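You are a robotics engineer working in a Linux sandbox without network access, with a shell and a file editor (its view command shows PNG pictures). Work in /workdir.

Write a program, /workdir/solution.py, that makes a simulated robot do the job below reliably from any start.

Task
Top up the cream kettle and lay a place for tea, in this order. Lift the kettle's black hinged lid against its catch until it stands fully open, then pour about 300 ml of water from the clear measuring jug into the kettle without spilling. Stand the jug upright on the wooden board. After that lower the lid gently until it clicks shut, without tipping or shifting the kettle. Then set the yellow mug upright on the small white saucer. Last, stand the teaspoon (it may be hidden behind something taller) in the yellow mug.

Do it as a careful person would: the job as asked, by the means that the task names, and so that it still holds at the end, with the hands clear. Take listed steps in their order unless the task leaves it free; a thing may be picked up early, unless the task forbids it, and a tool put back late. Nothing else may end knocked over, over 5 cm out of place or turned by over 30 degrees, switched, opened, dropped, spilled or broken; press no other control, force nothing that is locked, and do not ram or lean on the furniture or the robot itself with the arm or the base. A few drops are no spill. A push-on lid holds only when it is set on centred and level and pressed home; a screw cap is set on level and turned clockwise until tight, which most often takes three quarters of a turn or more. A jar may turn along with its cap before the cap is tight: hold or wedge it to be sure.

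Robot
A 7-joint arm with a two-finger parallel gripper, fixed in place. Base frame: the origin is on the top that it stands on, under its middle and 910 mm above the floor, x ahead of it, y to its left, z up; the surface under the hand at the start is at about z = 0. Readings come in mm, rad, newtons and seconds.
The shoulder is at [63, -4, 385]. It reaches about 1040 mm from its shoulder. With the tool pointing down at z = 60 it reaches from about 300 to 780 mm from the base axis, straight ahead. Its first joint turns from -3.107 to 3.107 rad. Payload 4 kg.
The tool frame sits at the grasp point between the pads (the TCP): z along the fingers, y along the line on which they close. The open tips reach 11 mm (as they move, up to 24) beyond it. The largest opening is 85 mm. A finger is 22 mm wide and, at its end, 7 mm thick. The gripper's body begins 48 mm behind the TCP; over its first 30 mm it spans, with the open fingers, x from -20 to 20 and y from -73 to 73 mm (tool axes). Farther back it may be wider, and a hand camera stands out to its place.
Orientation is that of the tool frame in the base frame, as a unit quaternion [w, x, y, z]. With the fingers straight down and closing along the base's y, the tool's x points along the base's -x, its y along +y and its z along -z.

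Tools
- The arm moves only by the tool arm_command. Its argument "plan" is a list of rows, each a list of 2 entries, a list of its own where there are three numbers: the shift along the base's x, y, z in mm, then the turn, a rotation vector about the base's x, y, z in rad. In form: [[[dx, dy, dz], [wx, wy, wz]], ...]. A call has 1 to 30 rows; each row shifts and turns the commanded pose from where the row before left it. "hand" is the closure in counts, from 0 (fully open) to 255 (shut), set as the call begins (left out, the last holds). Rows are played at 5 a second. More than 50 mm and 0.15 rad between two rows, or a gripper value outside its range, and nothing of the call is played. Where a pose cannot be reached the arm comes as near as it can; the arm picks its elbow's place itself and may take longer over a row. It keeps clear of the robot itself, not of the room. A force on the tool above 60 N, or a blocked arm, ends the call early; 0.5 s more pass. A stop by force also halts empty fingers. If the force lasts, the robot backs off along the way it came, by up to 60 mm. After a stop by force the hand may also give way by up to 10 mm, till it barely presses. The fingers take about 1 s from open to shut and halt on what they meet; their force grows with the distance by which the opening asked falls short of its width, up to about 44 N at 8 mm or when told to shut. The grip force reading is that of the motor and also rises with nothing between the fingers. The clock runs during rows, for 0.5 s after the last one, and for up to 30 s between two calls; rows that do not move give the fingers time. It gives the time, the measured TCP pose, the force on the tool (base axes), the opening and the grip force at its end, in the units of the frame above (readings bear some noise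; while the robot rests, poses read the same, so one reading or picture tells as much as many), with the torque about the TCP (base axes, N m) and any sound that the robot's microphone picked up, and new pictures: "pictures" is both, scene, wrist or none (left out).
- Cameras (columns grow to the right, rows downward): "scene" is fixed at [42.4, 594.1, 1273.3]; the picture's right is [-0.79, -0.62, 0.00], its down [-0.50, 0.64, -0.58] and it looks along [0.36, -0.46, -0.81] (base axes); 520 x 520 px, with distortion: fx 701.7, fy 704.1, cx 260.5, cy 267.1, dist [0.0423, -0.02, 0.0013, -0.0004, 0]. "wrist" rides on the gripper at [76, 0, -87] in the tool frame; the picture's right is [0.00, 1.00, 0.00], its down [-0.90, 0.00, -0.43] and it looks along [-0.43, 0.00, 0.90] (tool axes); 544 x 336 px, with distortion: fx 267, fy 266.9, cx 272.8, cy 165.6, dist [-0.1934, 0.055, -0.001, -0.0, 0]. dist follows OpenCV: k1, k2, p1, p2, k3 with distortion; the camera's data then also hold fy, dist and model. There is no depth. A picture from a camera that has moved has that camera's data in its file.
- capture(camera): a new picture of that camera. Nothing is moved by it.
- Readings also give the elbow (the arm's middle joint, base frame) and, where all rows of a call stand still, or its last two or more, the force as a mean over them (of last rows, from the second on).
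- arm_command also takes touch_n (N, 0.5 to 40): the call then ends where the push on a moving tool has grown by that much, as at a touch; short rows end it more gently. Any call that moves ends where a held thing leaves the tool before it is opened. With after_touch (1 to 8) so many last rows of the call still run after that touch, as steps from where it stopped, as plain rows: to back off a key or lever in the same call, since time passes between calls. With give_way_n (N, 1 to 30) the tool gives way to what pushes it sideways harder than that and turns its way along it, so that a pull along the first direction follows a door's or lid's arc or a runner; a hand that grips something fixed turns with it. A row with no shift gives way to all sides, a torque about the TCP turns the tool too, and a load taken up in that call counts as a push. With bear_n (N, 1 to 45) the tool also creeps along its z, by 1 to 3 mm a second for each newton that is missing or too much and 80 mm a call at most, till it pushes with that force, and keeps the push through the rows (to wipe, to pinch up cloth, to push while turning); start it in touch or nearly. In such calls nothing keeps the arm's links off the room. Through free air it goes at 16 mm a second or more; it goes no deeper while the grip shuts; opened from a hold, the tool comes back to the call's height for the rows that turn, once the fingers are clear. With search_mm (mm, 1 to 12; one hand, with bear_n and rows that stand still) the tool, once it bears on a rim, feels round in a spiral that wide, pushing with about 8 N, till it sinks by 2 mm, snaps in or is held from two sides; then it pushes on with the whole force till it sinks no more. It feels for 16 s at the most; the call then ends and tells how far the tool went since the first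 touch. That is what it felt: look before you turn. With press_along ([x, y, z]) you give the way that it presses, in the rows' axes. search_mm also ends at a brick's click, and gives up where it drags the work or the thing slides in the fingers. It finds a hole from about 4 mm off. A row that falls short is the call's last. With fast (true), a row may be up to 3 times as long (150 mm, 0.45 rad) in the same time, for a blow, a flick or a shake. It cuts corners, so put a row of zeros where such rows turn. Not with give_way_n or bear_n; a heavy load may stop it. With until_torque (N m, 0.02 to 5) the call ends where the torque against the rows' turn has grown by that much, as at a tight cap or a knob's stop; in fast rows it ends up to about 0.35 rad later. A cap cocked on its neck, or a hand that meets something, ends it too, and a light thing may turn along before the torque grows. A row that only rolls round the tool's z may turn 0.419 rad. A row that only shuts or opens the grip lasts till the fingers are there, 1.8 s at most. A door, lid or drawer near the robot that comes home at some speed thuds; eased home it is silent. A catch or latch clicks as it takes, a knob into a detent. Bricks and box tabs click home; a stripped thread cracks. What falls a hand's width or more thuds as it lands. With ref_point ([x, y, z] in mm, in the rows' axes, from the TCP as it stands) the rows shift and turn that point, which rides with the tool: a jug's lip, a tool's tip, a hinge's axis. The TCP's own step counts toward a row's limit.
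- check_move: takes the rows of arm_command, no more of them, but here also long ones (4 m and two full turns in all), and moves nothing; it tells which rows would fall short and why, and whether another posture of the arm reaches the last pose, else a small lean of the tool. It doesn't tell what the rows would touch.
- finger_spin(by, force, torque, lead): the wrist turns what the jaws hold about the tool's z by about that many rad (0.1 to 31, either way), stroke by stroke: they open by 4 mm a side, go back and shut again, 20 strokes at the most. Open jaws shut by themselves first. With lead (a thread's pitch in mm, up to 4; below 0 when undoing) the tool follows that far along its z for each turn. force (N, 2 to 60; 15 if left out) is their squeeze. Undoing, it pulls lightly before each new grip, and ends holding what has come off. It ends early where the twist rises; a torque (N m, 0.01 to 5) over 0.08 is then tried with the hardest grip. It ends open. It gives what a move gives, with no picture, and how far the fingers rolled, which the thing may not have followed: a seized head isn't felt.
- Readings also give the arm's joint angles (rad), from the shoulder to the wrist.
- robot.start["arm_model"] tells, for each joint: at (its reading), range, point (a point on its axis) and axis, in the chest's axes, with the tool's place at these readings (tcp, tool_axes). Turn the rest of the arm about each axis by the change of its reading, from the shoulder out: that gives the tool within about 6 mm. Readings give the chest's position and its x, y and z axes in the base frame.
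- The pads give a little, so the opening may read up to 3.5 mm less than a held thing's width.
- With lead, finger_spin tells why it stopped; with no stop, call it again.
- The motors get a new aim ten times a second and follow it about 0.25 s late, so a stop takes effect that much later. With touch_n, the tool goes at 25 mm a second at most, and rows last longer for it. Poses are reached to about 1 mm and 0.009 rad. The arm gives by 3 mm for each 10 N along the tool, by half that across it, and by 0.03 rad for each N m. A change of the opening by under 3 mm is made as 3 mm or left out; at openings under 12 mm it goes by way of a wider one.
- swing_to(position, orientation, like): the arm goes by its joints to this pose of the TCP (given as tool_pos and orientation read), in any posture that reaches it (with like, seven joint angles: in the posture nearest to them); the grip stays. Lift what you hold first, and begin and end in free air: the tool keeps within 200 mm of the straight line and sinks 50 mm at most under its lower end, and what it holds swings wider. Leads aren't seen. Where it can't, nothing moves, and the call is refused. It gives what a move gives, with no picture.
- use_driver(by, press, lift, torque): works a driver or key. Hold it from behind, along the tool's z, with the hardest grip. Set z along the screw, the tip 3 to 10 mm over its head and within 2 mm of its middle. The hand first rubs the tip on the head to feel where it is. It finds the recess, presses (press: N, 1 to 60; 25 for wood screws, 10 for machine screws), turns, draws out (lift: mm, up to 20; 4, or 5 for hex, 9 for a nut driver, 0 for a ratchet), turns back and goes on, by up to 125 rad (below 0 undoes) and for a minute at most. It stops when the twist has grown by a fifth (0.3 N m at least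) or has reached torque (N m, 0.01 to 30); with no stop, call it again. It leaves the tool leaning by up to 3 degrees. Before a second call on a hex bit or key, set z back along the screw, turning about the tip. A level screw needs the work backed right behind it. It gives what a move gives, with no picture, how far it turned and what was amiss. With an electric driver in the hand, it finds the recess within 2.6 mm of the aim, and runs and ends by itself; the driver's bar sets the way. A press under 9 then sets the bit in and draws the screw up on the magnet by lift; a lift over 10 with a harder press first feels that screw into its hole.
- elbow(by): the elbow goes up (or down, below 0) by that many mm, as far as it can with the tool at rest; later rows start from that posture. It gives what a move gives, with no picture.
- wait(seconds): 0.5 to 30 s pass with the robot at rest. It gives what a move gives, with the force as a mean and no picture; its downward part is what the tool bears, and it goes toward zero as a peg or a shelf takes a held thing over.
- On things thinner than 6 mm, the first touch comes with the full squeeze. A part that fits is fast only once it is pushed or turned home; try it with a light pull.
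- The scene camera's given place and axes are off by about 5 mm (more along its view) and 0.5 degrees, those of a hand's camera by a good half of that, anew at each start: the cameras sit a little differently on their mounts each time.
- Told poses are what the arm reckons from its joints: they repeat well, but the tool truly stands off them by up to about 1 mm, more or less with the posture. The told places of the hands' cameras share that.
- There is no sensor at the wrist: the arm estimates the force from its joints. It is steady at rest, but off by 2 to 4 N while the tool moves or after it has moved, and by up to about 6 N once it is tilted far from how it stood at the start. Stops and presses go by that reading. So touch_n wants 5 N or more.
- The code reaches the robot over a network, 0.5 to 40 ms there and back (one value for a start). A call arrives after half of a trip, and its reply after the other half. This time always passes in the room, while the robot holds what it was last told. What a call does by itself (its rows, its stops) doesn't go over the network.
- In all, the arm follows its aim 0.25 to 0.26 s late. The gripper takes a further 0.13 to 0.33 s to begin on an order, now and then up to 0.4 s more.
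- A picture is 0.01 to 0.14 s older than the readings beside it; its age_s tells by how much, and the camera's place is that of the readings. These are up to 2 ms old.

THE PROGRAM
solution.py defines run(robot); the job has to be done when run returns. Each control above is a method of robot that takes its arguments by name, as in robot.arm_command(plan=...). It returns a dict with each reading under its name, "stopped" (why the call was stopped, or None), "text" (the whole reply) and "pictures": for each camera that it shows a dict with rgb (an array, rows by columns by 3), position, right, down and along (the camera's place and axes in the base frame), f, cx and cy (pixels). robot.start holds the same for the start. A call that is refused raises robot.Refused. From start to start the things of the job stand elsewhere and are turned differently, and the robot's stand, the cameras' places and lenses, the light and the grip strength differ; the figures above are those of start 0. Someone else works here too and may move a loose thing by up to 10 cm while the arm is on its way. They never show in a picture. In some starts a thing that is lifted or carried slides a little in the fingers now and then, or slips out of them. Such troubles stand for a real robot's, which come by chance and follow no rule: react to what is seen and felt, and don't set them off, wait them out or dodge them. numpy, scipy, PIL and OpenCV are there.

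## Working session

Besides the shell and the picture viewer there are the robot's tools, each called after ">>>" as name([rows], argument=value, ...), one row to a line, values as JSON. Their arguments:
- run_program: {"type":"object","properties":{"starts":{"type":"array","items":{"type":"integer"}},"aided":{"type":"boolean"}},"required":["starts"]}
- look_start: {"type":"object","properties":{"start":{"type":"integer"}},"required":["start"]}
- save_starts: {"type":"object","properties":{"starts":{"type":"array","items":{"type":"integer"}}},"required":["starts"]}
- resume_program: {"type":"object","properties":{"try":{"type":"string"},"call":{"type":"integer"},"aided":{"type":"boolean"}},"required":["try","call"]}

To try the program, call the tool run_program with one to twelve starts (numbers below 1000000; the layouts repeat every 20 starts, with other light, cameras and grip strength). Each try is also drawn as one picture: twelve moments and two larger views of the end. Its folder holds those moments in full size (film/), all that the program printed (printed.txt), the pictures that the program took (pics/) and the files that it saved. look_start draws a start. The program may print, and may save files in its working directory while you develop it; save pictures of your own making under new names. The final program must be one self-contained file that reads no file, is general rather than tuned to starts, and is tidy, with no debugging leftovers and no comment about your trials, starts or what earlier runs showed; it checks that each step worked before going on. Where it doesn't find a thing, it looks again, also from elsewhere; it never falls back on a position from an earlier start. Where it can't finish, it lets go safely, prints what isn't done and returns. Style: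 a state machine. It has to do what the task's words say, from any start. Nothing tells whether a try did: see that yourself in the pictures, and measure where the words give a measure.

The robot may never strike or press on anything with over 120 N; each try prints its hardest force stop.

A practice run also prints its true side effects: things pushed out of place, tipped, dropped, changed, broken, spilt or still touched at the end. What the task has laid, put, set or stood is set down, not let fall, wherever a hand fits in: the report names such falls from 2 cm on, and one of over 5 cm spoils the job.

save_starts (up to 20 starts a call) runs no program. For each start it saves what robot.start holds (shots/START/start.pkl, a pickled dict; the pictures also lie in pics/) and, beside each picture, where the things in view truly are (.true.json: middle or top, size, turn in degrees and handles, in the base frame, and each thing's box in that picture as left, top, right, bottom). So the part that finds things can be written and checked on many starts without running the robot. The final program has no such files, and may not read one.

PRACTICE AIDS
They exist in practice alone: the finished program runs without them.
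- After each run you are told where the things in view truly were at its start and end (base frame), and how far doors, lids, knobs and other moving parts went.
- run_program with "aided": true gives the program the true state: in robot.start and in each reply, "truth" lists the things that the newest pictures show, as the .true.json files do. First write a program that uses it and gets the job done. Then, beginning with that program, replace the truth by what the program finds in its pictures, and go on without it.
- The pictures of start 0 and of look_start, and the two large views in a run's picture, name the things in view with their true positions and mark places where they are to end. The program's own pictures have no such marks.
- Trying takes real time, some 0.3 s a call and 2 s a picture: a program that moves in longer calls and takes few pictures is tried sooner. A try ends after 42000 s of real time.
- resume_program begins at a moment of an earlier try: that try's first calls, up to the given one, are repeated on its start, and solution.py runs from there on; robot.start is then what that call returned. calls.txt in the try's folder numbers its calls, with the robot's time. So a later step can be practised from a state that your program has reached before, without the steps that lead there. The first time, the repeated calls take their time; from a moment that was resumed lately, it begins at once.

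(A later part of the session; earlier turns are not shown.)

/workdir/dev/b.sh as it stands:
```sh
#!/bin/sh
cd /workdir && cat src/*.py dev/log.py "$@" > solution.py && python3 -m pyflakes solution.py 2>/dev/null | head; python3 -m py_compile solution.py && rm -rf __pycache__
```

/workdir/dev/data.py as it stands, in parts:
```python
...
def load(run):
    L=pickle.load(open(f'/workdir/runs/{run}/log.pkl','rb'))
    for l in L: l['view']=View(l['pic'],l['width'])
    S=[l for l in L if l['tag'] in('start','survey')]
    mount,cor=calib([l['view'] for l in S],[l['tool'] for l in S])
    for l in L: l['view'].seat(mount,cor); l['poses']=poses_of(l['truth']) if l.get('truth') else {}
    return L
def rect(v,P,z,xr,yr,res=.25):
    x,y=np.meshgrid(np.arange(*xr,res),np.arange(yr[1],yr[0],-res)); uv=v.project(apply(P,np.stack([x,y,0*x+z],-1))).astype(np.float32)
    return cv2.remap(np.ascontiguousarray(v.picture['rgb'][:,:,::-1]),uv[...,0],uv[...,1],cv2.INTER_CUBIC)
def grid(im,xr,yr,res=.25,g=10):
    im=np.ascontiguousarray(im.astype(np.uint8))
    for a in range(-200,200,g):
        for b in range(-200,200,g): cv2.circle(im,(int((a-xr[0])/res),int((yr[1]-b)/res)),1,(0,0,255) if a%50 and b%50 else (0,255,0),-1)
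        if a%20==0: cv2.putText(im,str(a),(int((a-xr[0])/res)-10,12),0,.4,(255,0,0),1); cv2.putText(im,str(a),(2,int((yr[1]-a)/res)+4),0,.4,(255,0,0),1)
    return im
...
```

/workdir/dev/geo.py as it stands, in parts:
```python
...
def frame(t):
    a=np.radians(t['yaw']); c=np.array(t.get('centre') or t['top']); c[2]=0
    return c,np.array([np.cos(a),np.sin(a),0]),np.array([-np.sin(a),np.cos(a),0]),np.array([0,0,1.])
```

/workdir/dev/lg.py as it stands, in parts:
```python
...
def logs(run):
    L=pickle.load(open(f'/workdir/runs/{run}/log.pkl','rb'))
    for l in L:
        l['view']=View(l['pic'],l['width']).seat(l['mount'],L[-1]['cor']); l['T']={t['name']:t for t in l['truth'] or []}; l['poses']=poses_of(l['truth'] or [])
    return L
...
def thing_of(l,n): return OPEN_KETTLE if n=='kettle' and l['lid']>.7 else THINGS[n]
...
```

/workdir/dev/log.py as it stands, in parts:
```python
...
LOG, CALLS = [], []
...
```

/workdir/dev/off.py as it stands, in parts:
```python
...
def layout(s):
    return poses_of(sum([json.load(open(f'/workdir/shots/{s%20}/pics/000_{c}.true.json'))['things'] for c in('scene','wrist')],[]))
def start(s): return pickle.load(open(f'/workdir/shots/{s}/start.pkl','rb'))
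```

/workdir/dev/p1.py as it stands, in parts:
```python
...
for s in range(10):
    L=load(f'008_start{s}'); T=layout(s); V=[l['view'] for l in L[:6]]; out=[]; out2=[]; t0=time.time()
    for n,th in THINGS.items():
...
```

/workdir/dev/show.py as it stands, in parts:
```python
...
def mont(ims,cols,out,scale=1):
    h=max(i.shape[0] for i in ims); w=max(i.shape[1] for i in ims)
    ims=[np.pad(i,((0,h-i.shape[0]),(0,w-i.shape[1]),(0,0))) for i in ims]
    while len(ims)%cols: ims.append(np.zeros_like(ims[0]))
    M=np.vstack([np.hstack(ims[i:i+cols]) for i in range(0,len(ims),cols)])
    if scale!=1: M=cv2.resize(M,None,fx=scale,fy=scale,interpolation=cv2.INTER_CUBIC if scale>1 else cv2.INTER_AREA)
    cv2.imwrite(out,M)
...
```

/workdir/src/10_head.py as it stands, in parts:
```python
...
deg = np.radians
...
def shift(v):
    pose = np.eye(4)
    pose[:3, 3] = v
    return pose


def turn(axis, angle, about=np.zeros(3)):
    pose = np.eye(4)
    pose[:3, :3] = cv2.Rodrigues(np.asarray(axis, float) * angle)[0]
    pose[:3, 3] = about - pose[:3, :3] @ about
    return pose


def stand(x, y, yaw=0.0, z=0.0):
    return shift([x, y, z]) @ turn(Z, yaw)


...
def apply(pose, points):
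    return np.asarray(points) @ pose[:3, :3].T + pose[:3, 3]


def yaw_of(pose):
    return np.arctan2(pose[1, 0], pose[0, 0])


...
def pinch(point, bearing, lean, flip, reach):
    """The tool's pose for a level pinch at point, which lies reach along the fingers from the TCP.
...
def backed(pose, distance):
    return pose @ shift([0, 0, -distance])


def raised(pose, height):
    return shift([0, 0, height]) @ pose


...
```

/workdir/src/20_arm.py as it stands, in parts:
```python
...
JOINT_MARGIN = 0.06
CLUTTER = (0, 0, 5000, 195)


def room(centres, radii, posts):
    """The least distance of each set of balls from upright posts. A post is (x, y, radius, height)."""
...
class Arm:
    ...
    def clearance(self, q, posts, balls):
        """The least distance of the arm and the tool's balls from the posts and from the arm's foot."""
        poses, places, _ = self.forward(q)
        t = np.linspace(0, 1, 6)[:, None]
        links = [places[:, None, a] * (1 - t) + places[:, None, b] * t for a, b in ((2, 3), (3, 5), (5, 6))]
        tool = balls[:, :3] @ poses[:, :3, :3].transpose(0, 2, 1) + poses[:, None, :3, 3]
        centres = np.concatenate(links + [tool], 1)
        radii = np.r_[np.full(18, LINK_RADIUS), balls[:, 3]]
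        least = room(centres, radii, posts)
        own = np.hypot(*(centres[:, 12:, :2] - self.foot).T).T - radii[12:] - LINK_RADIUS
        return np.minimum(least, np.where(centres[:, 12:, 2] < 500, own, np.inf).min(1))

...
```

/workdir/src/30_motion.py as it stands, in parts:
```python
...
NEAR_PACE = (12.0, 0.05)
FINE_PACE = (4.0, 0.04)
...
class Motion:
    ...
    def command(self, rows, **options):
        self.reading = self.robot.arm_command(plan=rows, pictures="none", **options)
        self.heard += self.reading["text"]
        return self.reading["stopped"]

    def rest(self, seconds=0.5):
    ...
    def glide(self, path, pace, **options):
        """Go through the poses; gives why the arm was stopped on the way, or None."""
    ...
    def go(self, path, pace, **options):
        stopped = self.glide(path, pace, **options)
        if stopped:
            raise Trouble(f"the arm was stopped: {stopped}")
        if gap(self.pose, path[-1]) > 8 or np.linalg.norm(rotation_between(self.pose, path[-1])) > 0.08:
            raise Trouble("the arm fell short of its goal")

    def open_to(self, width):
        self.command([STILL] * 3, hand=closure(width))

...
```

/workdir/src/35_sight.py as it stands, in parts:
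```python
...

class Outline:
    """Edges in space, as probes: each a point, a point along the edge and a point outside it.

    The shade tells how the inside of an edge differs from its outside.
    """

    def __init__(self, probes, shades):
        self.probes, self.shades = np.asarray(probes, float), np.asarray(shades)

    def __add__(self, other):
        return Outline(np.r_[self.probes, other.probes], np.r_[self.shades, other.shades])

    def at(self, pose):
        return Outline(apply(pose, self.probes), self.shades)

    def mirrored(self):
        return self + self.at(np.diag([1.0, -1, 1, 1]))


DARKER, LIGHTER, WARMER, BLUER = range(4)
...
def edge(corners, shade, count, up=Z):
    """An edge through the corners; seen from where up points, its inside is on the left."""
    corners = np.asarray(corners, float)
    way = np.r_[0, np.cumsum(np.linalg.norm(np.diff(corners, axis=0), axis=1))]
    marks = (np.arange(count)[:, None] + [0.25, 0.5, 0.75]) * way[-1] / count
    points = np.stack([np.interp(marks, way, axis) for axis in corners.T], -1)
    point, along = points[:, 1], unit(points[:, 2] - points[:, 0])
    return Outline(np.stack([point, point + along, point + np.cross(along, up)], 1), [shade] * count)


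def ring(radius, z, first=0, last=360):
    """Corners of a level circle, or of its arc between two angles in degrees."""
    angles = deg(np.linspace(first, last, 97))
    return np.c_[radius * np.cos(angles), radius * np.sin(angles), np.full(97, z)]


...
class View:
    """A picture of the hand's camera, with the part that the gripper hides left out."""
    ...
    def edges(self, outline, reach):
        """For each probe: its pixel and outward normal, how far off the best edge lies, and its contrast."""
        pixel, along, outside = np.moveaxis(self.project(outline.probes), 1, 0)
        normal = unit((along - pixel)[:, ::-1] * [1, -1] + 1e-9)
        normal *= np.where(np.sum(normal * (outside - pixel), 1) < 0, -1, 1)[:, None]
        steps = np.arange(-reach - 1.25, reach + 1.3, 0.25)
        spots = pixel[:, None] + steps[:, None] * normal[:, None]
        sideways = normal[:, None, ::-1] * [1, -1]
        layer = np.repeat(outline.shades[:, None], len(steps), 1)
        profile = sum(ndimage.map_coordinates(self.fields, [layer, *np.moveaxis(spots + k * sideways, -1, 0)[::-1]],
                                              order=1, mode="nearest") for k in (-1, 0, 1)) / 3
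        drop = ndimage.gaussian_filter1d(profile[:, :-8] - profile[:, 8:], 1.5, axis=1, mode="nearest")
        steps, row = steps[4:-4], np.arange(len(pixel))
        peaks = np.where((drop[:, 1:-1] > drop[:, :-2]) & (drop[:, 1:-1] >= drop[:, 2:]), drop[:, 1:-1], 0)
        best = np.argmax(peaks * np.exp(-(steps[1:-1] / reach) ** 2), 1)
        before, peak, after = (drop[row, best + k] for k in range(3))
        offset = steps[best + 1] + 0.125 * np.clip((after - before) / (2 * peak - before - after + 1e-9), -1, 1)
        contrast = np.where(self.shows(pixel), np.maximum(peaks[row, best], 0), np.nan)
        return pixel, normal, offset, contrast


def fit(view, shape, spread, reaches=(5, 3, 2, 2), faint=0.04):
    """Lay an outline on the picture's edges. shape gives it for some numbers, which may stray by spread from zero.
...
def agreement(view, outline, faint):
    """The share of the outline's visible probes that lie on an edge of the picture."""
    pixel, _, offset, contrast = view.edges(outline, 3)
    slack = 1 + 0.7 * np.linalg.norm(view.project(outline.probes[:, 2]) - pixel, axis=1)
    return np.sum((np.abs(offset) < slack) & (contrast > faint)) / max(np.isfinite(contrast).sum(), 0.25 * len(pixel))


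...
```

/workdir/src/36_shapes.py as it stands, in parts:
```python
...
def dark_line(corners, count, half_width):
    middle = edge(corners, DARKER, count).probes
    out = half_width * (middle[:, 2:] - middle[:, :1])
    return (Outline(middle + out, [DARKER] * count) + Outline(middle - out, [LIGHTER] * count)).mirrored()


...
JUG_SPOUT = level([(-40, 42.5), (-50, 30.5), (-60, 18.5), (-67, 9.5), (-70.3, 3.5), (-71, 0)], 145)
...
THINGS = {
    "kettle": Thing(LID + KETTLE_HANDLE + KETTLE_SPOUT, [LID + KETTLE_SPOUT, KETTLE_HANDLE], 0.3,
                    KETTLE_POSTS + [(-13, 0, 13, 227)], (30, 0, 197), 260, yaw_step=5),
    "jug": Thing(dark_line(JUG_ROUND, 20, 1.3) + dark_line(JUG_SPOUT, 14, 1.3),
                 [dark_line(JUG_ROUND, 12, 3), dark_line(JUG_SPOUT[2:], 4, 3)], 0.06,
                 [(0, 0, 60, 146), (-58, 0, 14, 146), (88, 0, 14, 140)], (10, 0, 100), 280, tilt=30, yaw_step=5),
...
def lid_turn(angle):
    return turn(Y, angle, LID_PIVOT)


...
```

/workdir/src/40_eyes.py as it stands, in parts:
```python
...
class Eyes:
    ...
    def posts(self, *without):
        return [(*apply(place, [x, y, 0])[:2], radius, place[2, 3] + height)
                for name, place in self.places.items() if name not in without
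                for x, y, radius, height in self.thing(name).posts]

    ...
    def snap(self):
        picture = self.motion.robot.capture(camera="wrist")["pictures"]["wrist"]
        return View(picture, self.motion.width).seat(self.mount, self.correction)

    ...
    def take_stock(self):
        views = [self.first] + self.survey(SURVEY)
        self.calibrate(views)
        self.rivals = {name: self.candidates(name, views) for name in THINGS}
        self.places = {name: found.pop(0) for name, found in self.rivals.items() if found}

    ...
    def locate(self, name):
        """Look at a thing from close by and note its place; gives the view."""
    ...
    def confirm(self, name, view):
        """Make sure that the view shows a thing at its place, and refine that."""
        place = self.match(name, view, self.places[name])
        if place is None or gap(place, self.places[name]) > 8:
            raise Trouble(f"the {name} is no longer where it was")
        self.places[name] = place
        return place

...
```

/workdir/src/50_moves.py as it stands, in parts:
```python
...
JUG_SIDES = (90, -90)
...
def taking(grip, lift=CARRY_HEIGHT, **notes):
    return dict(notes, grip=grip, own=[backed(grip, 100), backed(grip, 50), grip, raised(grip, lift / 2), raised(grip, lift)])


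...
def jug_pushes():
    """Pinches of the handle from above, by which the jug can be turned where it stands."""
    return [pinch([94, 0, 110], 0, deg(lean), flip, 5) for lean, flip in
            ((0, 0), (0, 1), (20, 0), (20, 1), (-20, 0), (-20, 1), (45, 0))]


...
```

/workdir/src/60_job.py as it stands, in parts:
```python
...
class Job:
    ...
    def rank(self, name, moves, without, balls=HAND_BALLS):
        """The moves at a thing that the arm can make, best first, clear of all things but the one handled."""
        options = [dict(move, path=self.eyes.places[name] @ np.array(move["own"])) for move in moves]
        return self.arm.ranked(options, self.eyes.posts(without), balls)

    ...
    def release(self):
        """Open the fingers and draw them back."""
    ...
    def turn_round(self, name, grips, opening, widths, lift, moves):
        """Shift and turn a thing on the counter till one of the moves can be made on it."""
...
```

View /workdir/view/a.png

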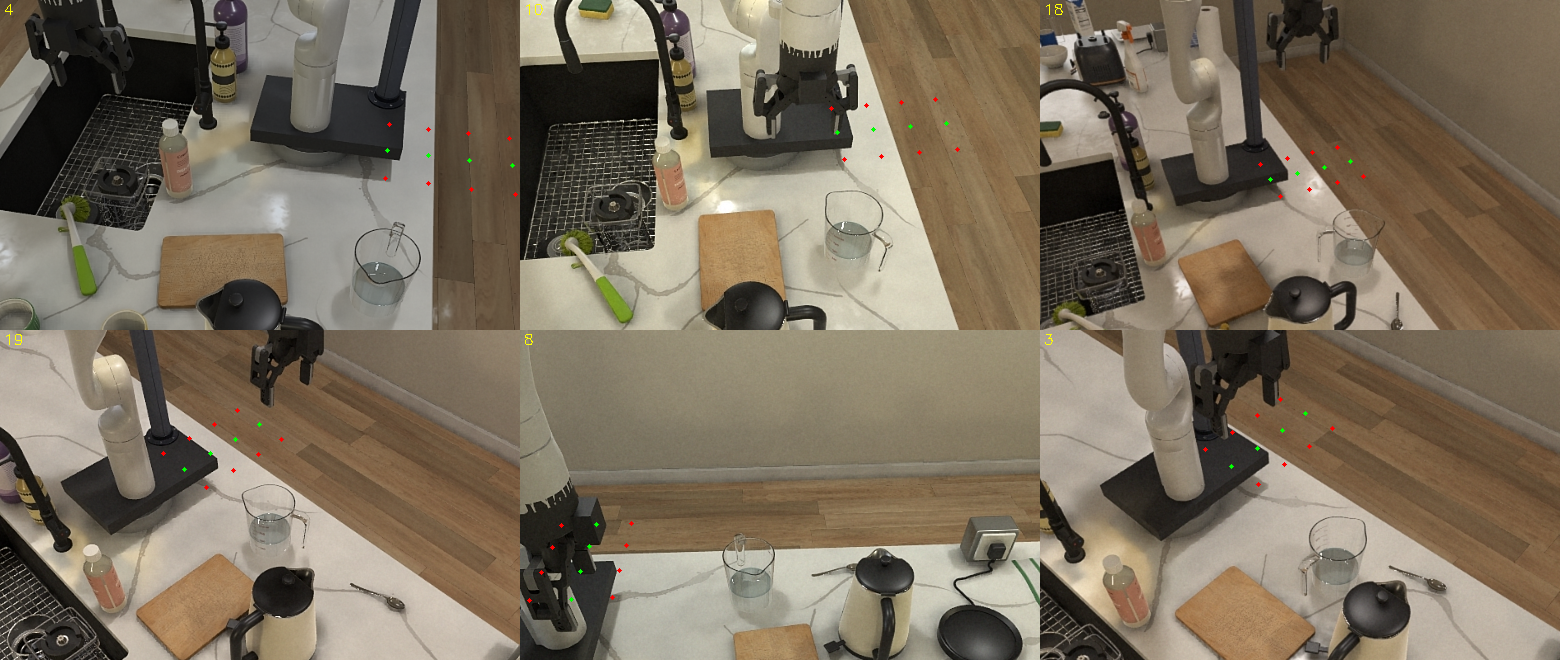

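```bash
cd /workdir && python3 - <<'EOF'
p='/workdir/src/20_arm.py'; s=open(p).read()
s=s.replace("CLUTTER = (0, 0, 5000, 195)\n","CLUTTER = (0, 0, 5000, 195)\nROBOT_STAND = [(-60, 180, 35, 1200), (0, 130, 130, 110), (0, -20, 130, 110)]\n")
s=s.replace("least = room(centres, radii, posts)","least = room(centres, radii, posts + ROBOT_STAND)")
s=s.replace("from the posts and from the arm's foot","from the posts and from the robot itself")
open(p,'w').write(s)
p='/workdir/src/30_motion.py'; s=open(p).read()
s=s.replace('''        return self.reading["stopped"]
''','''        return self.reading["stopped"] or ("out of reach" if "out of reach" in self.reading["text"] else None)
''')
open(p,'w').write(s)
EOF
cat > dev/x1.py <<'EOF'
TESTS=[(80,60,7),(80,55,10),(80,50,14),(80,65,4),(90,55,10),(70,55,10)]
def SETUP(job,robot):
    m,e=job.motion,job.eyes
    def truth():
        e.snap(); t=[t for t in LOG[-1]['truth'] if t['name']=='measuring jug']; return t[0] if t else None
    def rel(g):
        t=truth(); LOG[-1]['grip']=g
        if not t: return '?'
        I=g@np.linalg.inv(m.pose); h=apply(I,t['handles'][0])-[95,0,80]; c=apply(I,t['centre'])-[14.5,0,72.5]
        return 'h%d,%d,%d c%d,%d t%d w%.1f'%(*h.round(),*c[1:].round(),t['tilt'],m.width)
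    def main():
        e.take_stock(); job.jug_home=e.places['jug']
        for z,lean,reach in TESTS:
            try:
              for _ in range(2):
                e.locate('jug'); J=e.places['jug']
                T=lambda a:shift([0,0,80])@turn(Y,-deg(a),np.array([95,0,80.]))
                moves=[taking(pinch([96,0,z],deg(s),deg(lean),0,reach),lift=80,cost=0) for s in JUG_SIDES]
                for o in moves: o['own']+=[T(a)@o['grip'] for a in(20,40)]
                opts=job.rank('jug',moves,'jug')
                if opts and opts[0]['score']>2: break
                job.turn_round("jug", jug_pushes(), 45, (15, 26), 2, moves); print('turned',e.places['jug'][:2,3].round(),round(np.degrees(yaw_of(e.places['jug']))))
              o=m.reach(opts,e.posts()); g=o['grip']; J=e.confirm('jug',e.snap()); job.opening=21; m.open_to(21)
              m.go([J@backed(g,70),J@g],NEAR_PACE,touch_n=12); out=[rel(g)]
              m.open_to(0); out.append(rel(g))
              m.go([raised(J@g,20)],FINE_PACE); out.append(rel(g))
              m.glide([raised(J@g,80)],NEAR_PACE)
              for a in(20,36,0):
                    m.glide([J@T(a)@g],NEAR_PACE); out.append(rel(g))
              m.glide([raised(J@g,35)],NEAR_PACE); m.glide([J@g],FINE_PACE,touch_n=10)
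              print(z,lean,reach,'%d N'%m.reading['grasp_force'],' | '.join(out))
            except Trouble as t: print(z,lean,reach,t)
            job.release()
    job.run=main
EOF
dev/b.sh dev/x1.py
```

```text
(no output)
```

>>> run_program(starts=[7], aided=true)

```text
start 7: the program ran to its end; ended at 266 s after 164 calls; force stops 0; side effects: none; picture: runs/011_start7/film.png
truly, at the start (base frame, mm): kettle lid middle [609.0, 23.0, 199.0], turned to -0.0 degrees (shut 0.0, open 82.0); measuring jug middle [335.0, 167.0, 73.0], turned 58.0 degrees; kettle middle [610.0, 51.0, 98.0], turned 90.0 degrees; board top [380.0, -80.0, 14.0], turned 0.0 degrees; mug middle [630.0, -245.0, 48.0], turned 96.0 degrees; saucer top [800.0, -180.0, 6.0], turned 0.0 degrees; teaspoon middle [696.0, 253.0, 7.0], turned 124.0 degrees; dish soap cap middle [193.0, -224.0, 183.0], turned -110.0 degrees
truly, at the end (base frame, mm): kettle lid middle [609.0, 23.0, 199.0], turned to -0.0 degrees (shut 0.0, open 82.0); measuring jug middle [452.0, 85.0, 73.0], turned 172.0 degrees; kettle middle [610.0, 51.0, 98.0], turned 90.0 degrees; board top [380.0, -80.0, 14.0], turned 0.0 degrees; mug middle [630.0, -245.0, 48.0], turned 96.0 degrees; saucer top [800.0, -180.0, 6.0], turned 0.0 degrees; teaspoon middle [696.0, 253.0, 7.0], turned 124.0 degrees; mug yellow top [632.0, -263.0, 7.0], turned 96.0 degrees; wooden board middle [380.0, -80.0, 7.0], turned 0.0 degrees; kettle switch middle [707.0, 75.0, 22.0], turned to -0.0 degrees (shut 0.0, open 14.0)
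truly, parts that move: kettle lid turns from 0 (shut) to 82 (open) degrees: -0 at the start, -0 to -0 on the way, -0 at the end; kettle switch turns from 0 (shut) to 14 (open) degrees: -0 at the start, -0 to -0 on the way, -0 at the end
turned [469.  90.] 178
80 60 7 21 N h1,5,0 c2,0 t0 w21.2 | h2,4,0 c1,-1 t0 w10.3 | h1,5,0 c2,-4 t4 w9.9 | h1,4,-1 c2,-5 t23 w9.9 | h1,4,-1 c2,-4 t39 w9.9 | h1,4,-1 c1,-4 t3 w9.9
80 55 10 20 N h1,6,-1 c2,0 t0 w20.7 | h2,5,-1 c2,-1 t0 w10.3 | h1,5,-1 c3,-5 t4 w9.9 | h1,5,-1 c2,-6 t23 w9.9 | h1,5,-1 c2,-5 t39 w9.9 | h1,5,-1 c2,-6 t3 w10.3
80 50 14 20 N h0,7,0 c3,1 t0 w20.5 | h2,7,-1 c3,0 t0 w10.3 | h1,7,-1 c8,-11 t8 w11.3 | h2,7,-2 c8,-11 t27 w11.3 | h2,7,-1 c8,-10 t43 w10.8 | h2,7,-1 c7,-10 t7 w10.8
80 65 4 20 N h1,4,0 c2,0 t0 w20.5 | h1,4,-1 c2,-2 t0 w9.9 | h1,4,-1 c2,-5 t4 w9.9 | h1,4,-1 c2,-5 t23 w9.9 | h1,4,0 c1,-4 t39 w9.9 | h1,4,-1 c1,-5 t3 w9.9
90 55 10 21 N h1,6,0 c3,0 t0 w20.5 | h1,4,0 c3,-1 t0 w10.3 | h1,5,-1 c2,-5 t4 w9.9 | h1,5,-1 c2,-5 t23 w9.9 | h1,5,-1 c2,-5 t39 w9.9 | h1,4,-1 c1,-5 t3 w9.9
70 55 10 21 N h0,5,0 c1,1 t0 w21.2 | h2,4,-1 c2,-1 t0 w10.3 | h1,5,-1 c2,-5 t4 w9.9 | h0,4,-1 c1,-5 t23 w9.9 | h1,5,-1 c2,-6 t39 w9.9 | h1,5,-1 c1,-5 t4 w9.9
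done 0 t 265.9 ml [] lid []
```

```bash
cd /workdir && cat > dev/err.py <<'EOF'
# perception errors against the truth, in the thing's frame. usage: err.py PATTERN runs...
exec(open('/workdir/dev/lg.py').read())
E={}
for run in sys.argv[2:]:
    for l in logs(run):
        ms=[(a[0],r) for f,a,r in l['res'] if f=='match']
        for n in dict.fromkeys(n for n,_ in ms):
            r=[r for k,r in ms if k==n][-1]; key=l['tag'].split('/')[0]+':'+n+(' g' if 'grasp' in l['tag'] else '')
            if not any(p in key for p in sys.argv[1].split('|')): continue
            if r is None: print(run,l['n'],key,'NO MATCH'); continue
            if n not in l['poses']: continue
            d=np.linalg.inv(l['poses'][n])@r; per=THINGS[n].period; th=thing_of(l,n)
            E.setdefault(key,[]).append([*d[:2,3],(np.degrees(yaw_of(d))+per/2)%per-per/2,agreement(l['view'],th.outline.at(r),min(th.faint/2,.05))])
for k,e in E.items(): e=np.array(e); print(k,len(e),'mean',e.mean(0).round(1)[:3],'sd',e.std(0).round(1)[:3],'max',abs(e).max(0).round(1)[:3],'share>=',e[:,3].min().round(2))
EOF
python3 dev/err.py '' 011_start7 010_start4 009_start4
```

```text
009_start4 40 pour:kettle NO MATCH
009_start4 42 pour:kettle NO MATCH
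009_start4 64 pour:kettle NO MATCH
009_start4 69 pour:kettle NO MATCH
009_start4 76 pour:kettle NO MATCH
009_start4 78 pour:kettle NO MATCH
009_start4 80 pour:kettle NO MATCH
009_start4 87 pour:kettle NO MATCH
009_start4 90 pour:kettle NO MATCH
009_start4 92 pour:kettle NO MATCH
locate:jug:jug 13 mean [-0.9 -0.4 -0.4] sd [0.8 1.3 0.6] max [1.7 2.5 1.2] share>= 0.97
turn_round:jug:jug g 1 mean [ 0.5 -0.4 -0.1] sd [0. 0. 0.] max [0.5 0.4 0.1] share>= 1.0
:jug 9 mean [-0.8 -1.2 -2.1] sd [0.6 0.3 0.4] max [1.8 1.6 2.4] share>= 0.93
open_lid:kettle 1 mean [-0.1  0.4  0.1] sd [0. 0. 0.] max [0.1 0.4 0.1] share>= 0.98
open_lid:kettle g 1 mean [0.6 0.1 0.4] sd [0. 0. 0.] max [0.6 0.1 0.4] share>= 0.94
take_jug:kettle 1 mean [ 1.2  1.1 -0. ] sd [0. 0. 0.] max [1.2 1.1 0. ] share>= 0.76
take_jug:jug 1 mean [-0.8  0.9  0.3] sd [0. 0. 0.] max [0.8 0.9 0.3] share>= 1.0
take_jug:jug g 1 mean [-0.  -1.  -2.4] sd [0. 0. 0.] max [0.  1.  2.4] share>= 0.97
pour:kettle 12 mean [  -5.8 -102.     3. ] sd [ 92.5 102.4 102.1] max [218.7 303.1 176.9] share>= 0.71
```

```bash
cd /workdir && python3 - <<'EOF'
p='/workdir/src/35_sight.py'; s=open(p).read()
i=s.index('class Outline'); j=s.index('    def mirrored')
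s=s[:i]+'''class Outline:
    """Edges in space, as probes: each a point, a point along the edge and a point outside it.

    The shade tells how the inside of an edge differs from its outside. The edge of a thin rod
    shows beside its probe, by the rod's radius.
    """

    def __init__(self, probes, shades, beside=0.0):
        self.probes = np.asarray(probes, float)
        self.shades, self.beside = np.broadcast_to(shades, len(probes)), np.broadcast_to(beside, len(probes))

    def __add__(self, other):
        return Outline(np.r_[self.probes, other.probes], np.r_[self.shades, other.shades], np.r_[self.beside, other.beside])

    def at(self, pose):
        return Outline(apply(pose, self.probes), self.shades, self.beside)

'''+s[j:]
s=s.replace("1), [shade] * count)","1), shade)")
s=s.replace('''        spots = pixel[:, None] + steps[:, None] * normal[:, None]
''','''        scale = self.picture["f"] / np.linalg.norm(outline.probes[:, 0] - self.camera[:3, 3], axis=1)
        beside = np.sign(outline.beside) * np.hypot(outline.beside * scale, 1)
        spots = pixel[:, None] + (beside[:, None] + steps)[..., None] * normal[:, None]
''')
open(p,'w').write(s)
p='/workdir/src/36_shapes.py'; s=open(p).read()
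s=s.replace('''    return (Outline(middle + out, [DARKER] * count) + Outline(middle - out, [LIGHTER] * count)).mirrored()
''','''    return (Outline(middle + out, DARKER) + Outline(middle - out, LIGHTER)).mirrored()


def dark_rod(corners, count, radius):
    middle = edge(corners, DARKER, count).probes
    return (Outline(middle, DARKER, radius) + Outline(middle, LIGHTER, -radius)).mirrored()
''')
open(p,'w').write(s)
EOF
cat > dev/t.py <<'EOF'
exec(open('/workdir/dev/lg.py').read())
D=[]
for s in range(10): D+=[(l['view'],l['poses']['jug'],'far') for l in load(f'008_start{s}') if l['tag']=='jug']
for run in('009_start4','010_start4','010_start7','011_start7'):
    for l in logs(run):
        if any(f=='match' and a[0]=='jug' and r is not None for f,a,r in l['res']): D.append((l['view'],l['poses']['jug'],'look' if 'locate' in l['tag'] else 'grasp'))
SP=np.array(JUG_SPOUT)
def model(g):
    sp=SP.copy(); u=(-40-sp[:,0])/31; sp[:,2]+=g[0]+g[2]*u+g[4]*u*(1-u)*4; sp[:,0]+=g[3]*u; sp[:,1]+=g[5]*u*(1-u)*4+g[1]*(1-u)*1.3
    return dark_rod(ring(58.7+g[1],145+g[0],12,125),20,.85)+dark_rod(sp,14,.85)
def ev(g,show=False):
    o=model(g); R=[]; cost=0
    for v,P,k in D:
        x,q=fit(v,lambda c:o.at(P@stand(c[0],c[1],deg(c[2]))),[5,5,8],(5,3,2),faint=.03)
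        _,_,off,con=v.edges(o.at(P@stand(x[0],x[1],deg(x[2]))),2); ok=np.nan_to_num(con)>.03
        R.append(np.r_[x/[1,1,.7],3*np.sqrt(np.mean(np.minimum(off[ok]**2,1)))])
    R=np.array(R)
    if show:
        for k in('far','look','grasp'): r=R[[d[2]==k for d in D]]*[1,1,.7,1/3]; print(k,len(r),r.mean(0),r.std(0))
    return R.ravel()
ev(np.zeros(6),1)
r=optimize.least_squares(lambda g:ev(g-10),np.full(6,10.),diff_step=.03,max_nfev=6); print(r.x-10); ev(r.x-10,1)
EOF
python3 dev/t.py
```

```text
far 10 [-0.13 -0.04  0.06  0.44] [0.86 0.8  0.42 0.06]
look 18 [-0.41 -0.14 -0.36  0.4 ] [1.16 1.23 0.57 0.03]
grasp 15 [-0.31 -0.92 -1.52  0.57] [0.85 0.62 0.92 0.06]
[-1.03 -0.12  3.34  1.62 -1.63  1.17]
far 10 [-0.16 -0.11 -0.1   0.34] [0.8  0.61 0.35 0.05]
look 18 [-0.51 -0.16 -0.19  0.46] [1.22 0.87 0.39 0.09]
grasp 15 [-0.37 -0.47 -0.25  0.56] [0.85 0.33 0.5  0.11]
```

```bash
cd /workdir && cat > dev/t.py <<'EOF'
exec(open('/workdir/dev/lg.py').read())
L={l['n']:l for l in logs('009_start4')}; K=L[26]['poses']['kettle']
a=grid(rect(L[26]['view'],K,196,(-100,150),(-80,80),.33),(-100,150),(-80,80),.33)
b=rect(L[23]['view'],K@lid_turn(deg(81.8)),196,(-70,90),(-80,80),.33); b=grid(255*(b/255)**.6,(-70,90),(-80,80),.33)
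# side plane of the handle
S=K@turn(X,np.pi/2); c=grid(rect(L[40]['view'],S,0,(0,160),(80,240),.33),(0,160),(80,240),.33)
p=start(10)['pictures']['scene']; v=View(p,85); v.camera=v.told
for s in (4,):
    p=start(s)['pictures']['scene']; v=View(p,85); v.camera=v.told; d=grid(rect(v,layout(s)['kettle']@turn(X,np.pi/2),0,(0,160),(40,200),.33),(0,160),(40,200),.33)
mont([a,b,d],2,'view/a.png')
EOF
python3 dev/t.py
```

```text
(no output)
```

View /workdir/view/a.png

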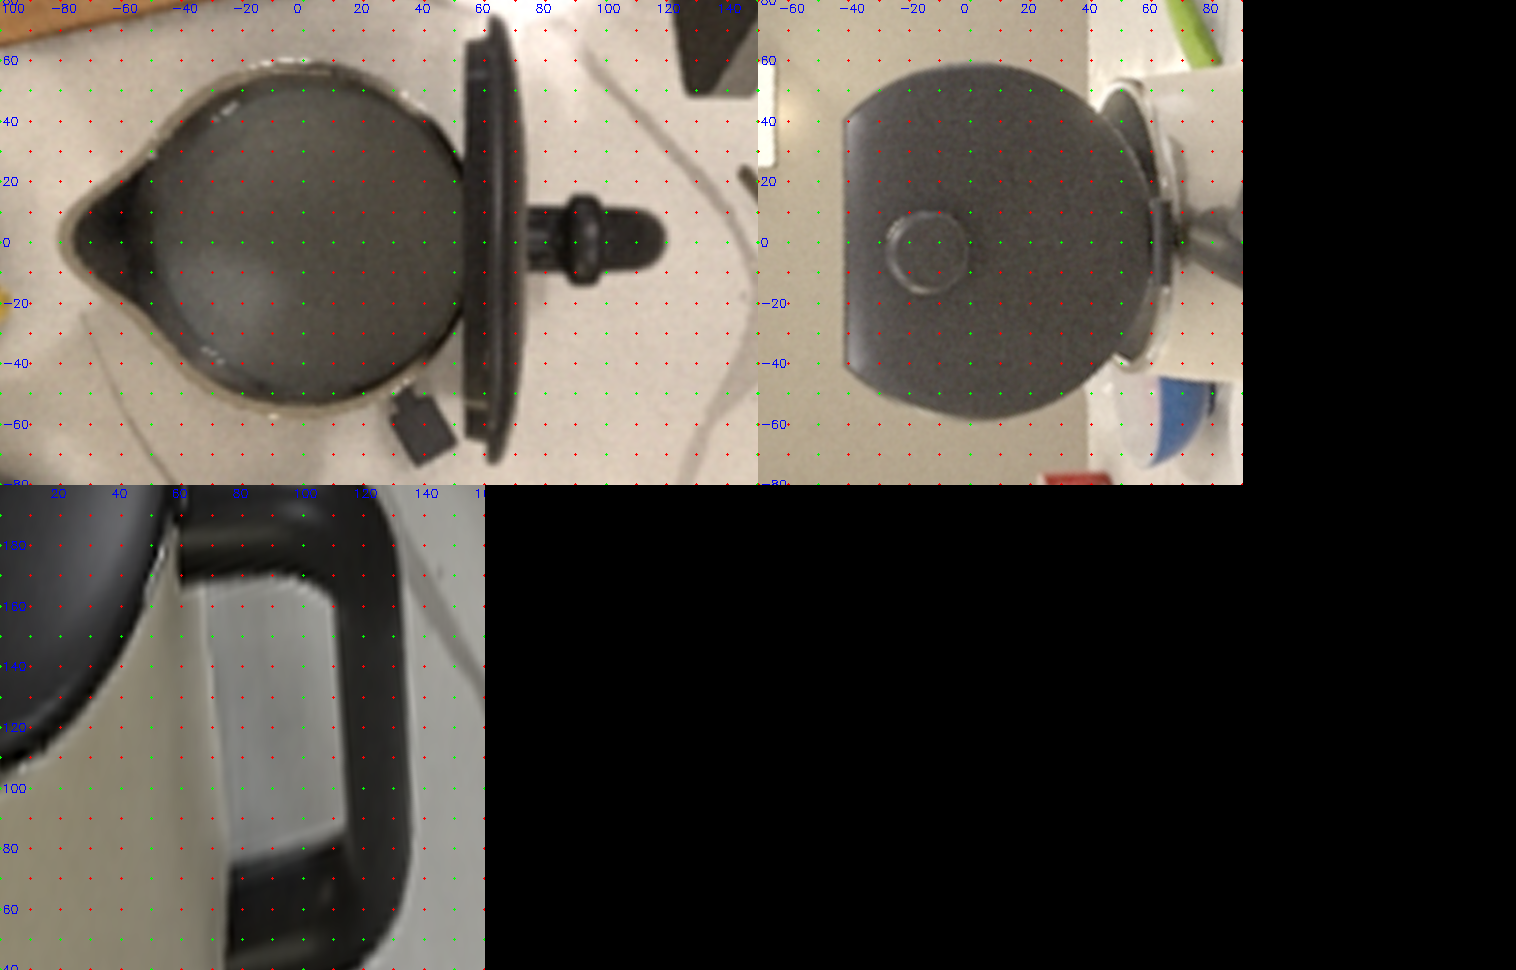

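```bash
cd /workdir && ls && wc -l src/*.py && cat src/10_head.py src/20_arm.py
```

```text
dev
pics
runs
shots
solution.py
src
start0
view
  121 src/10_head.py
  141 src/20_arm.py
  154 src/30_motion.py
  184 src/35_sight.py
   84 src/36_shapes.py
  150 src/40_eyes.py
   87 src/50_moves.py
  270 src/60_job.py
 1191 total
"""Top up the kettle and lay a place for tea.

A state machine takes the steps in order. Each step looks for its things, plans a grip that
the arm can carry through, acts, and checks the outcome before the next step begins.
Lengths are in mm and angles in rad. A pose is a 4 x 4 matrix in the base frame. A thing's own
frame stands on the counter under its body's axis, with x toward its handle (the spoon: its bowl).
"""
import copy
import itertools
from collections import Counter
from dataclasses import dataclass

import cv2
import numpy as np
from scipy import ndimage, optimize
from scipy.spatial.transform import Rotation

X, Y, Z = np.eye(3)
deg = np.radians

LID_PIVOT = np.array([62.0, 0, 199])
LID_OPEN = deg(82)
KNOB = np.array([-13.0, 0, 222])
KNOB_WIDTH = 24
JUG_LIP = np.array([-72.0, 0, 144])
JUG_MARKS = [1, 19, 36, 52, 67, 81.7, 95.5, 108.5, 121.3]  # heights of 0, 125, 250 ... ml
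BOARD_Z = 14
MUG_WIDTH = 78
MUG_FLOOR_Z = 7
SPOON_TIP = np.array([69.0, 0, 7])
SPOON_WIDTH = 6
SAUCER_Z = 6
POUR_ML = 300


class Trouble(Exception):
    """A step did not go as planned."""


# ---------------------------------------------------------------- poses

def unit(v):
    return v / np.linalg.norm(v, axis=-1, keepdims=True)


def shift(v):
    pose = np.eye(4)
    pose[:3, 3] = v
    return pose


def turn(axis, angle, about=np.zeros(3)):
    pose = np.eye(4)
    pose[:3, :3] = cv2.Rodrigues(np.asarray(axis, float) * angle)[0]
    pose[:3, 3] = about - pose[:3, :3] @ about
    return pose


def stand(x, y, yaw=0.0, z=0.0):
    return shift([x, y, z]) @ turn(Z, yaw)


HALF_TURN = turn(Z, np.pi)


def apply(pose, points):
    return np.asarray(points) @ pose[:3, :3].T + pose[:3, 3]


def yaw_of(pose):
    return np.arctan2(pose[1, 0], pose[0, 0])


def wrap(angle):
    return (angle + np.pi) % (2 * np.pi) - np.pi


def rotation_between(a, b):
    """The rotation vector, in base axes, that turns pose a into pose b."""
    return Rotation.from_matrix(b[..., :3, :3] @ np.swapaxes(a[..., :3, :3], -1, -2)).as_rotvec()


def gap(a, b):
    return np.linalg.norm(a[:3, 3] - b[:3, 3])


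def between(a, b, count):
    """So many poses on the straight way from a to b, the last of them b."""
    t = np.arange(1, count + 1)[:, None] / count
    poses = np.tile(a, (count, 1, 1))
    poses[:, :3, :3] = Rotation.from_rotvec(t * rotation_between(a, b)).as_matrix() @ a[:3, :3]
    poses[:, :3, 3] += t * (b[:3, 3] - a[:3, 3])
    return list(poses)


def pinch(point, bearing, lean, flip, reach):
    """The tool's pose for a level pinch at point, which lies reach along the fingers from the TCP.

    The wrist leans from the vertical toward bearing; flip puts the camera under it, not over it.
    """
    over = np.diag([-1.0, 1, -1, 1]) @ turn(Z, np.pi * flip)
    return shift(point) @ turn(Z, bearing) @ turn(Y, lean) @ over @ shift([0, 0, -reach])


def backed(pose, distance):
    return pose @ shift([0, 0, -distance])


def raised(pose, height):
    return shift([0, 0, height]) @ pose


def tip_reach(width):
    """How far the fingertips stand out beyond the TCP at this opening."""
    return np.sqrt(57 ** 2 - (width / 2 - 5.4) ** 2) - 32.5


def closure(width):
    return int(np.clip(round(np.interp(width, [0, 18.4, 52.4, 85], [255, 200, 100, 0])), 0, 255))


# ---------------------------------------------------------------- the arm

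# Balls (x, y, z, radius) in the tool frame that cover the hand, and its open fingers.
HAND_BALLS = np.array([[0, 0, -75, 38], [0, 0, -120, 45], [0, 48, -62, 26], [0, -48, -62, 26],
                       [88, 0, -102, 28], [-48, 0, -120, 28], [58, 0, -172, 42]], float)
OPEN_HAND = np.r_[HAND_BALLS, [[0, 47, -2, 15], [0, -47, -2, 15], [0, 55, -30, 20], [0, -55, -30, 20]]]
WRIST_LENGTH = 310
LINK_RADIUS = 50
JOINT_MARGIN = 0.06
CLUTTER = (0, 0, 5000, 195)
ROBOT_STAND = [(-60, 180, 35, 1200), (0, 130, 130, 110), (0, -20, 130, 110)]


def room(centres, radii, posts):
    """The least distance of each set of balls from upright posts. A post is (x, y, radius, height)."""
    least = np.full(centres.shape[:-2], np.inf)
    for x, y, radius, height in posts:
        aside = np.maximum(np.hypot(centres[..., 0] - x, centres[..., 1] - y) - radius, 0)
        least = np.minimum(least, (np.hypot(aside, np.maximum(centres[..., 2] - height, 0)) - radii).min(-1))
    return least


class Arm:
    """The arm's kinematics, for many postures at once."""

    def __init__(self, start):
        model = start["arm_model"]
        axes, origin = np.array(start["chest axes"]).T, np.array(start["chest position"])
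        self.home = np.array(model["at"])
        self.low, self.high = np.array(model["range"]).T
        self.points = np.array(model["point"]) @ axes.T + origin
        self.axes = unit(np.array(model["axis"])) @ axes.T
        self.cross = np.array([np.cross(np.eye(3), axis) for axis in self.axes])
        self.tool = shift(axes @ model["tcp"] + origin)
        self.tool[:3, :3] = Rotation.from_matrix(axes @ np.array(model["tool_axes"]).T).as_matrix()
        self.foot = self.points[0, :2]

    def bearing(self, point):
        """The direction in which a point lies from the arm's foot."""
        return np.arctan2(point[..., 1] - self.foot[1], point[..., 0] - self.foot[0])

    def forward(self, q):
        """Tool poses, joint places and joint axes for the postures q (n x 7)."""
        rotation, offset = np.tile(np.eye(3), (len(q), 1, 1)), np.zeros((len(q), 3))
        places, axes = np.empty((2, len(q), 7, 3))
        for i, cross in enumerate(self.cross):
            places[:, i] = rotation @ self.points[i] + offset
            axes[:, i] = rotation @ self.axes[i]
            angle = (q[:, i] - self.home[i])[:, None, None]
            rotation = rotation @ (np.eye(3) + np.sin(angle) * cross + (1 - np.cos(angle)) * (cross @ cross))
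            offset = places[:, i] - rotation @ self.points[i]
        moved = np.tile(np.eye(4), (len(q), 1, 1))
        moved[:, :3, :3], moved[:, :3, 3] = rotation, offset
        return moved @ self.tool, places, axes

    def settle(self, q, goals, rounds, elbow_up=0.0):
        """Move the postures toward the goal poses; gives them and what is left of the way."""
        for _ in range(rounds):
            poses, places, axes = self.forward(q)
            error = np.c_[(goals - poses)[:, :3, 3] / 300, rotation_between(poses, goals)]
            columns = np.concatenate([np.cross(axes, poses[:, None, :3, 3] - places) / 300, axes], 2)
            jacobian = columns.transpose(0, 2, 1)
            wish = np.zeros_like(q)
            wish[:, 2] = -elbow_up * q[:, 2]
            rest = error[..., None] - jacobian @ wish[..., None]
            step = wish + (columns @ np.linalg.solve(jacobian @ columns + 1e-3 * np.eye(6), rest))[..., 0]
            step *= np.minimum(1, 0.5 / (np.abs(step).max(1, keepdims=True) + 1e-9))
            q = np.clip(q + step, self.low, self.high)
        return q, 300 * np.linalg.norm(error, axis=1)

    def postures(self, goals):
        """Elbow-up postures for the goal poses, with the goal that each one is for."""
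        wrists = goals[:, :3, 3] - WRIST_LENGTH * goals[:, :3, 2]
        seeds = np.array([[0, 0.6, 0, 1.3, 0, 1.0, roll] for roll in (-2.2, 0, 2.2)])
        q = np.repeat(seeds[None], len(goals), 0)
        q[:, :, 0] = self.bearing(wrists)[:, None]
        owner = np.repeat(np.arange(len(goals)), len(seeds))
        q, _ = self.settle(q.reshape(-1, 7), goals[owner], 20, elbow_up=0.4)
        q, error = self.settle(q, goals[owner], 4)
        keep = (error < 1) & (self.margin(q) > JOINT_MARGIN)
        for back in (1, 2):
            same = (owner[back:] == owner[:-back]) & (np.abs(q[back:] - q[:-back]).max(1) < 0.5)
            keep[back:] &= ~(same & keep[:-back])
        return q[keep], owner[keep]

    def margin(self, q):
        return np.minimum(q - self.low, self.high - q).min(-1)

    def clearance(self, q, posts, balls):
        """The least distance of the arm and the tool's balls from the posts and from the robot itself."""
        poses, places, _ = self.forward(q)
        t = np.linspace(0, 1, 6)[:, None]
        links = [places[:, None, a] * (1 - t) + places[:, None, b] * t for a, b in ((2, 3), (3, 5), (5, 6))]
        tool = balls[:, :3] @ poses[:, :3, :3].transpose(0, 2, 1) + poses[:, None, :3, 3]
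        centres = np.concatenate(links + [tool], 1)
        radii = np.r_[np.full(18, LINK_RADIUS), balls[:, 3]]
        least = room(centres, radii, posts + ROBOT_STAND)
        own = np.hypot(*(centres[:, 12:, :2] - self.foot).T).T - radii[12:] - LINK_RADIUS
        return np.minimum(least, np.where(centres[:, 12:, 2] < 500, own, np.inf).min(1))

    def rate(self, q, paths, posts, balls):
        """Follow each path (n x k poses) from its posture; gives how well each goes (-inf: not at all)."""
        alive = np.arange(len(q))
        margin, clearance, effort = np.full(len(q), np.inf), np.full(len(q), np.inf), np.zeros(len(q))
        least_margin = np.minimum(JOINT_MARGIN, self.margin(q) - 0.01)
        q = q.copy()
        for k in range(paths.shape[1]):
            moved, error = self.settle(q[alive], paths[alive, k], 4)
            effort[alive] += np.abs(moved - q[alive]).max(1)
            q[alive] = moved
            margin[alive] = np.minimum(margin[alive], self.margin(moved))
            clearance[alive] = np.minimum(clearance[alive], self.clearance(moved, posts, balls))
            alive = alive[(error < 3) & (margin > least_margin)[alive] & (clearance[alive] > 3)]
            if not len(alive):
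                break
        score = np.full(len(q), -np.inf)
        awkward = np.maximum(np.abs(q[:, 2]) - 0.7, 0)
        score[alive] = (6 * np.minimum(margin, 0.35) + np.minimum(clearance, 40) / 20 - 0.1 * effort - awkward)[alive]
        return score, q

    def ranked(self, options, posts, balls=HAND_BALLS, start=None):
        """The options that the arm can carry out, best first, each with the posture to begin in.

        An option is a dict with a path (all of one length) and perhaps a cost.
        """
        if not options:
            return []
        paths = np.array([option["path"] for option in options])
        if start is None:
            q, owner = self.postures(paths[:, 0])
        else:
            q, owner = np.tile(start, (len(paths), 1)), np.arange(len(paths))
        if not len(q):
            return []
        score, last = self.rate(q, paths[owner], posts, balls)
        score -= np.array([option.get("cost", 0) for option in options])[owner]
        return [dict(options[owner[i]], posture=q[i], last=last[i], score=score[i], posts=posts, balls=balls)
                for i in np.argsort(-score) if np.isfinite(score[i])]
```

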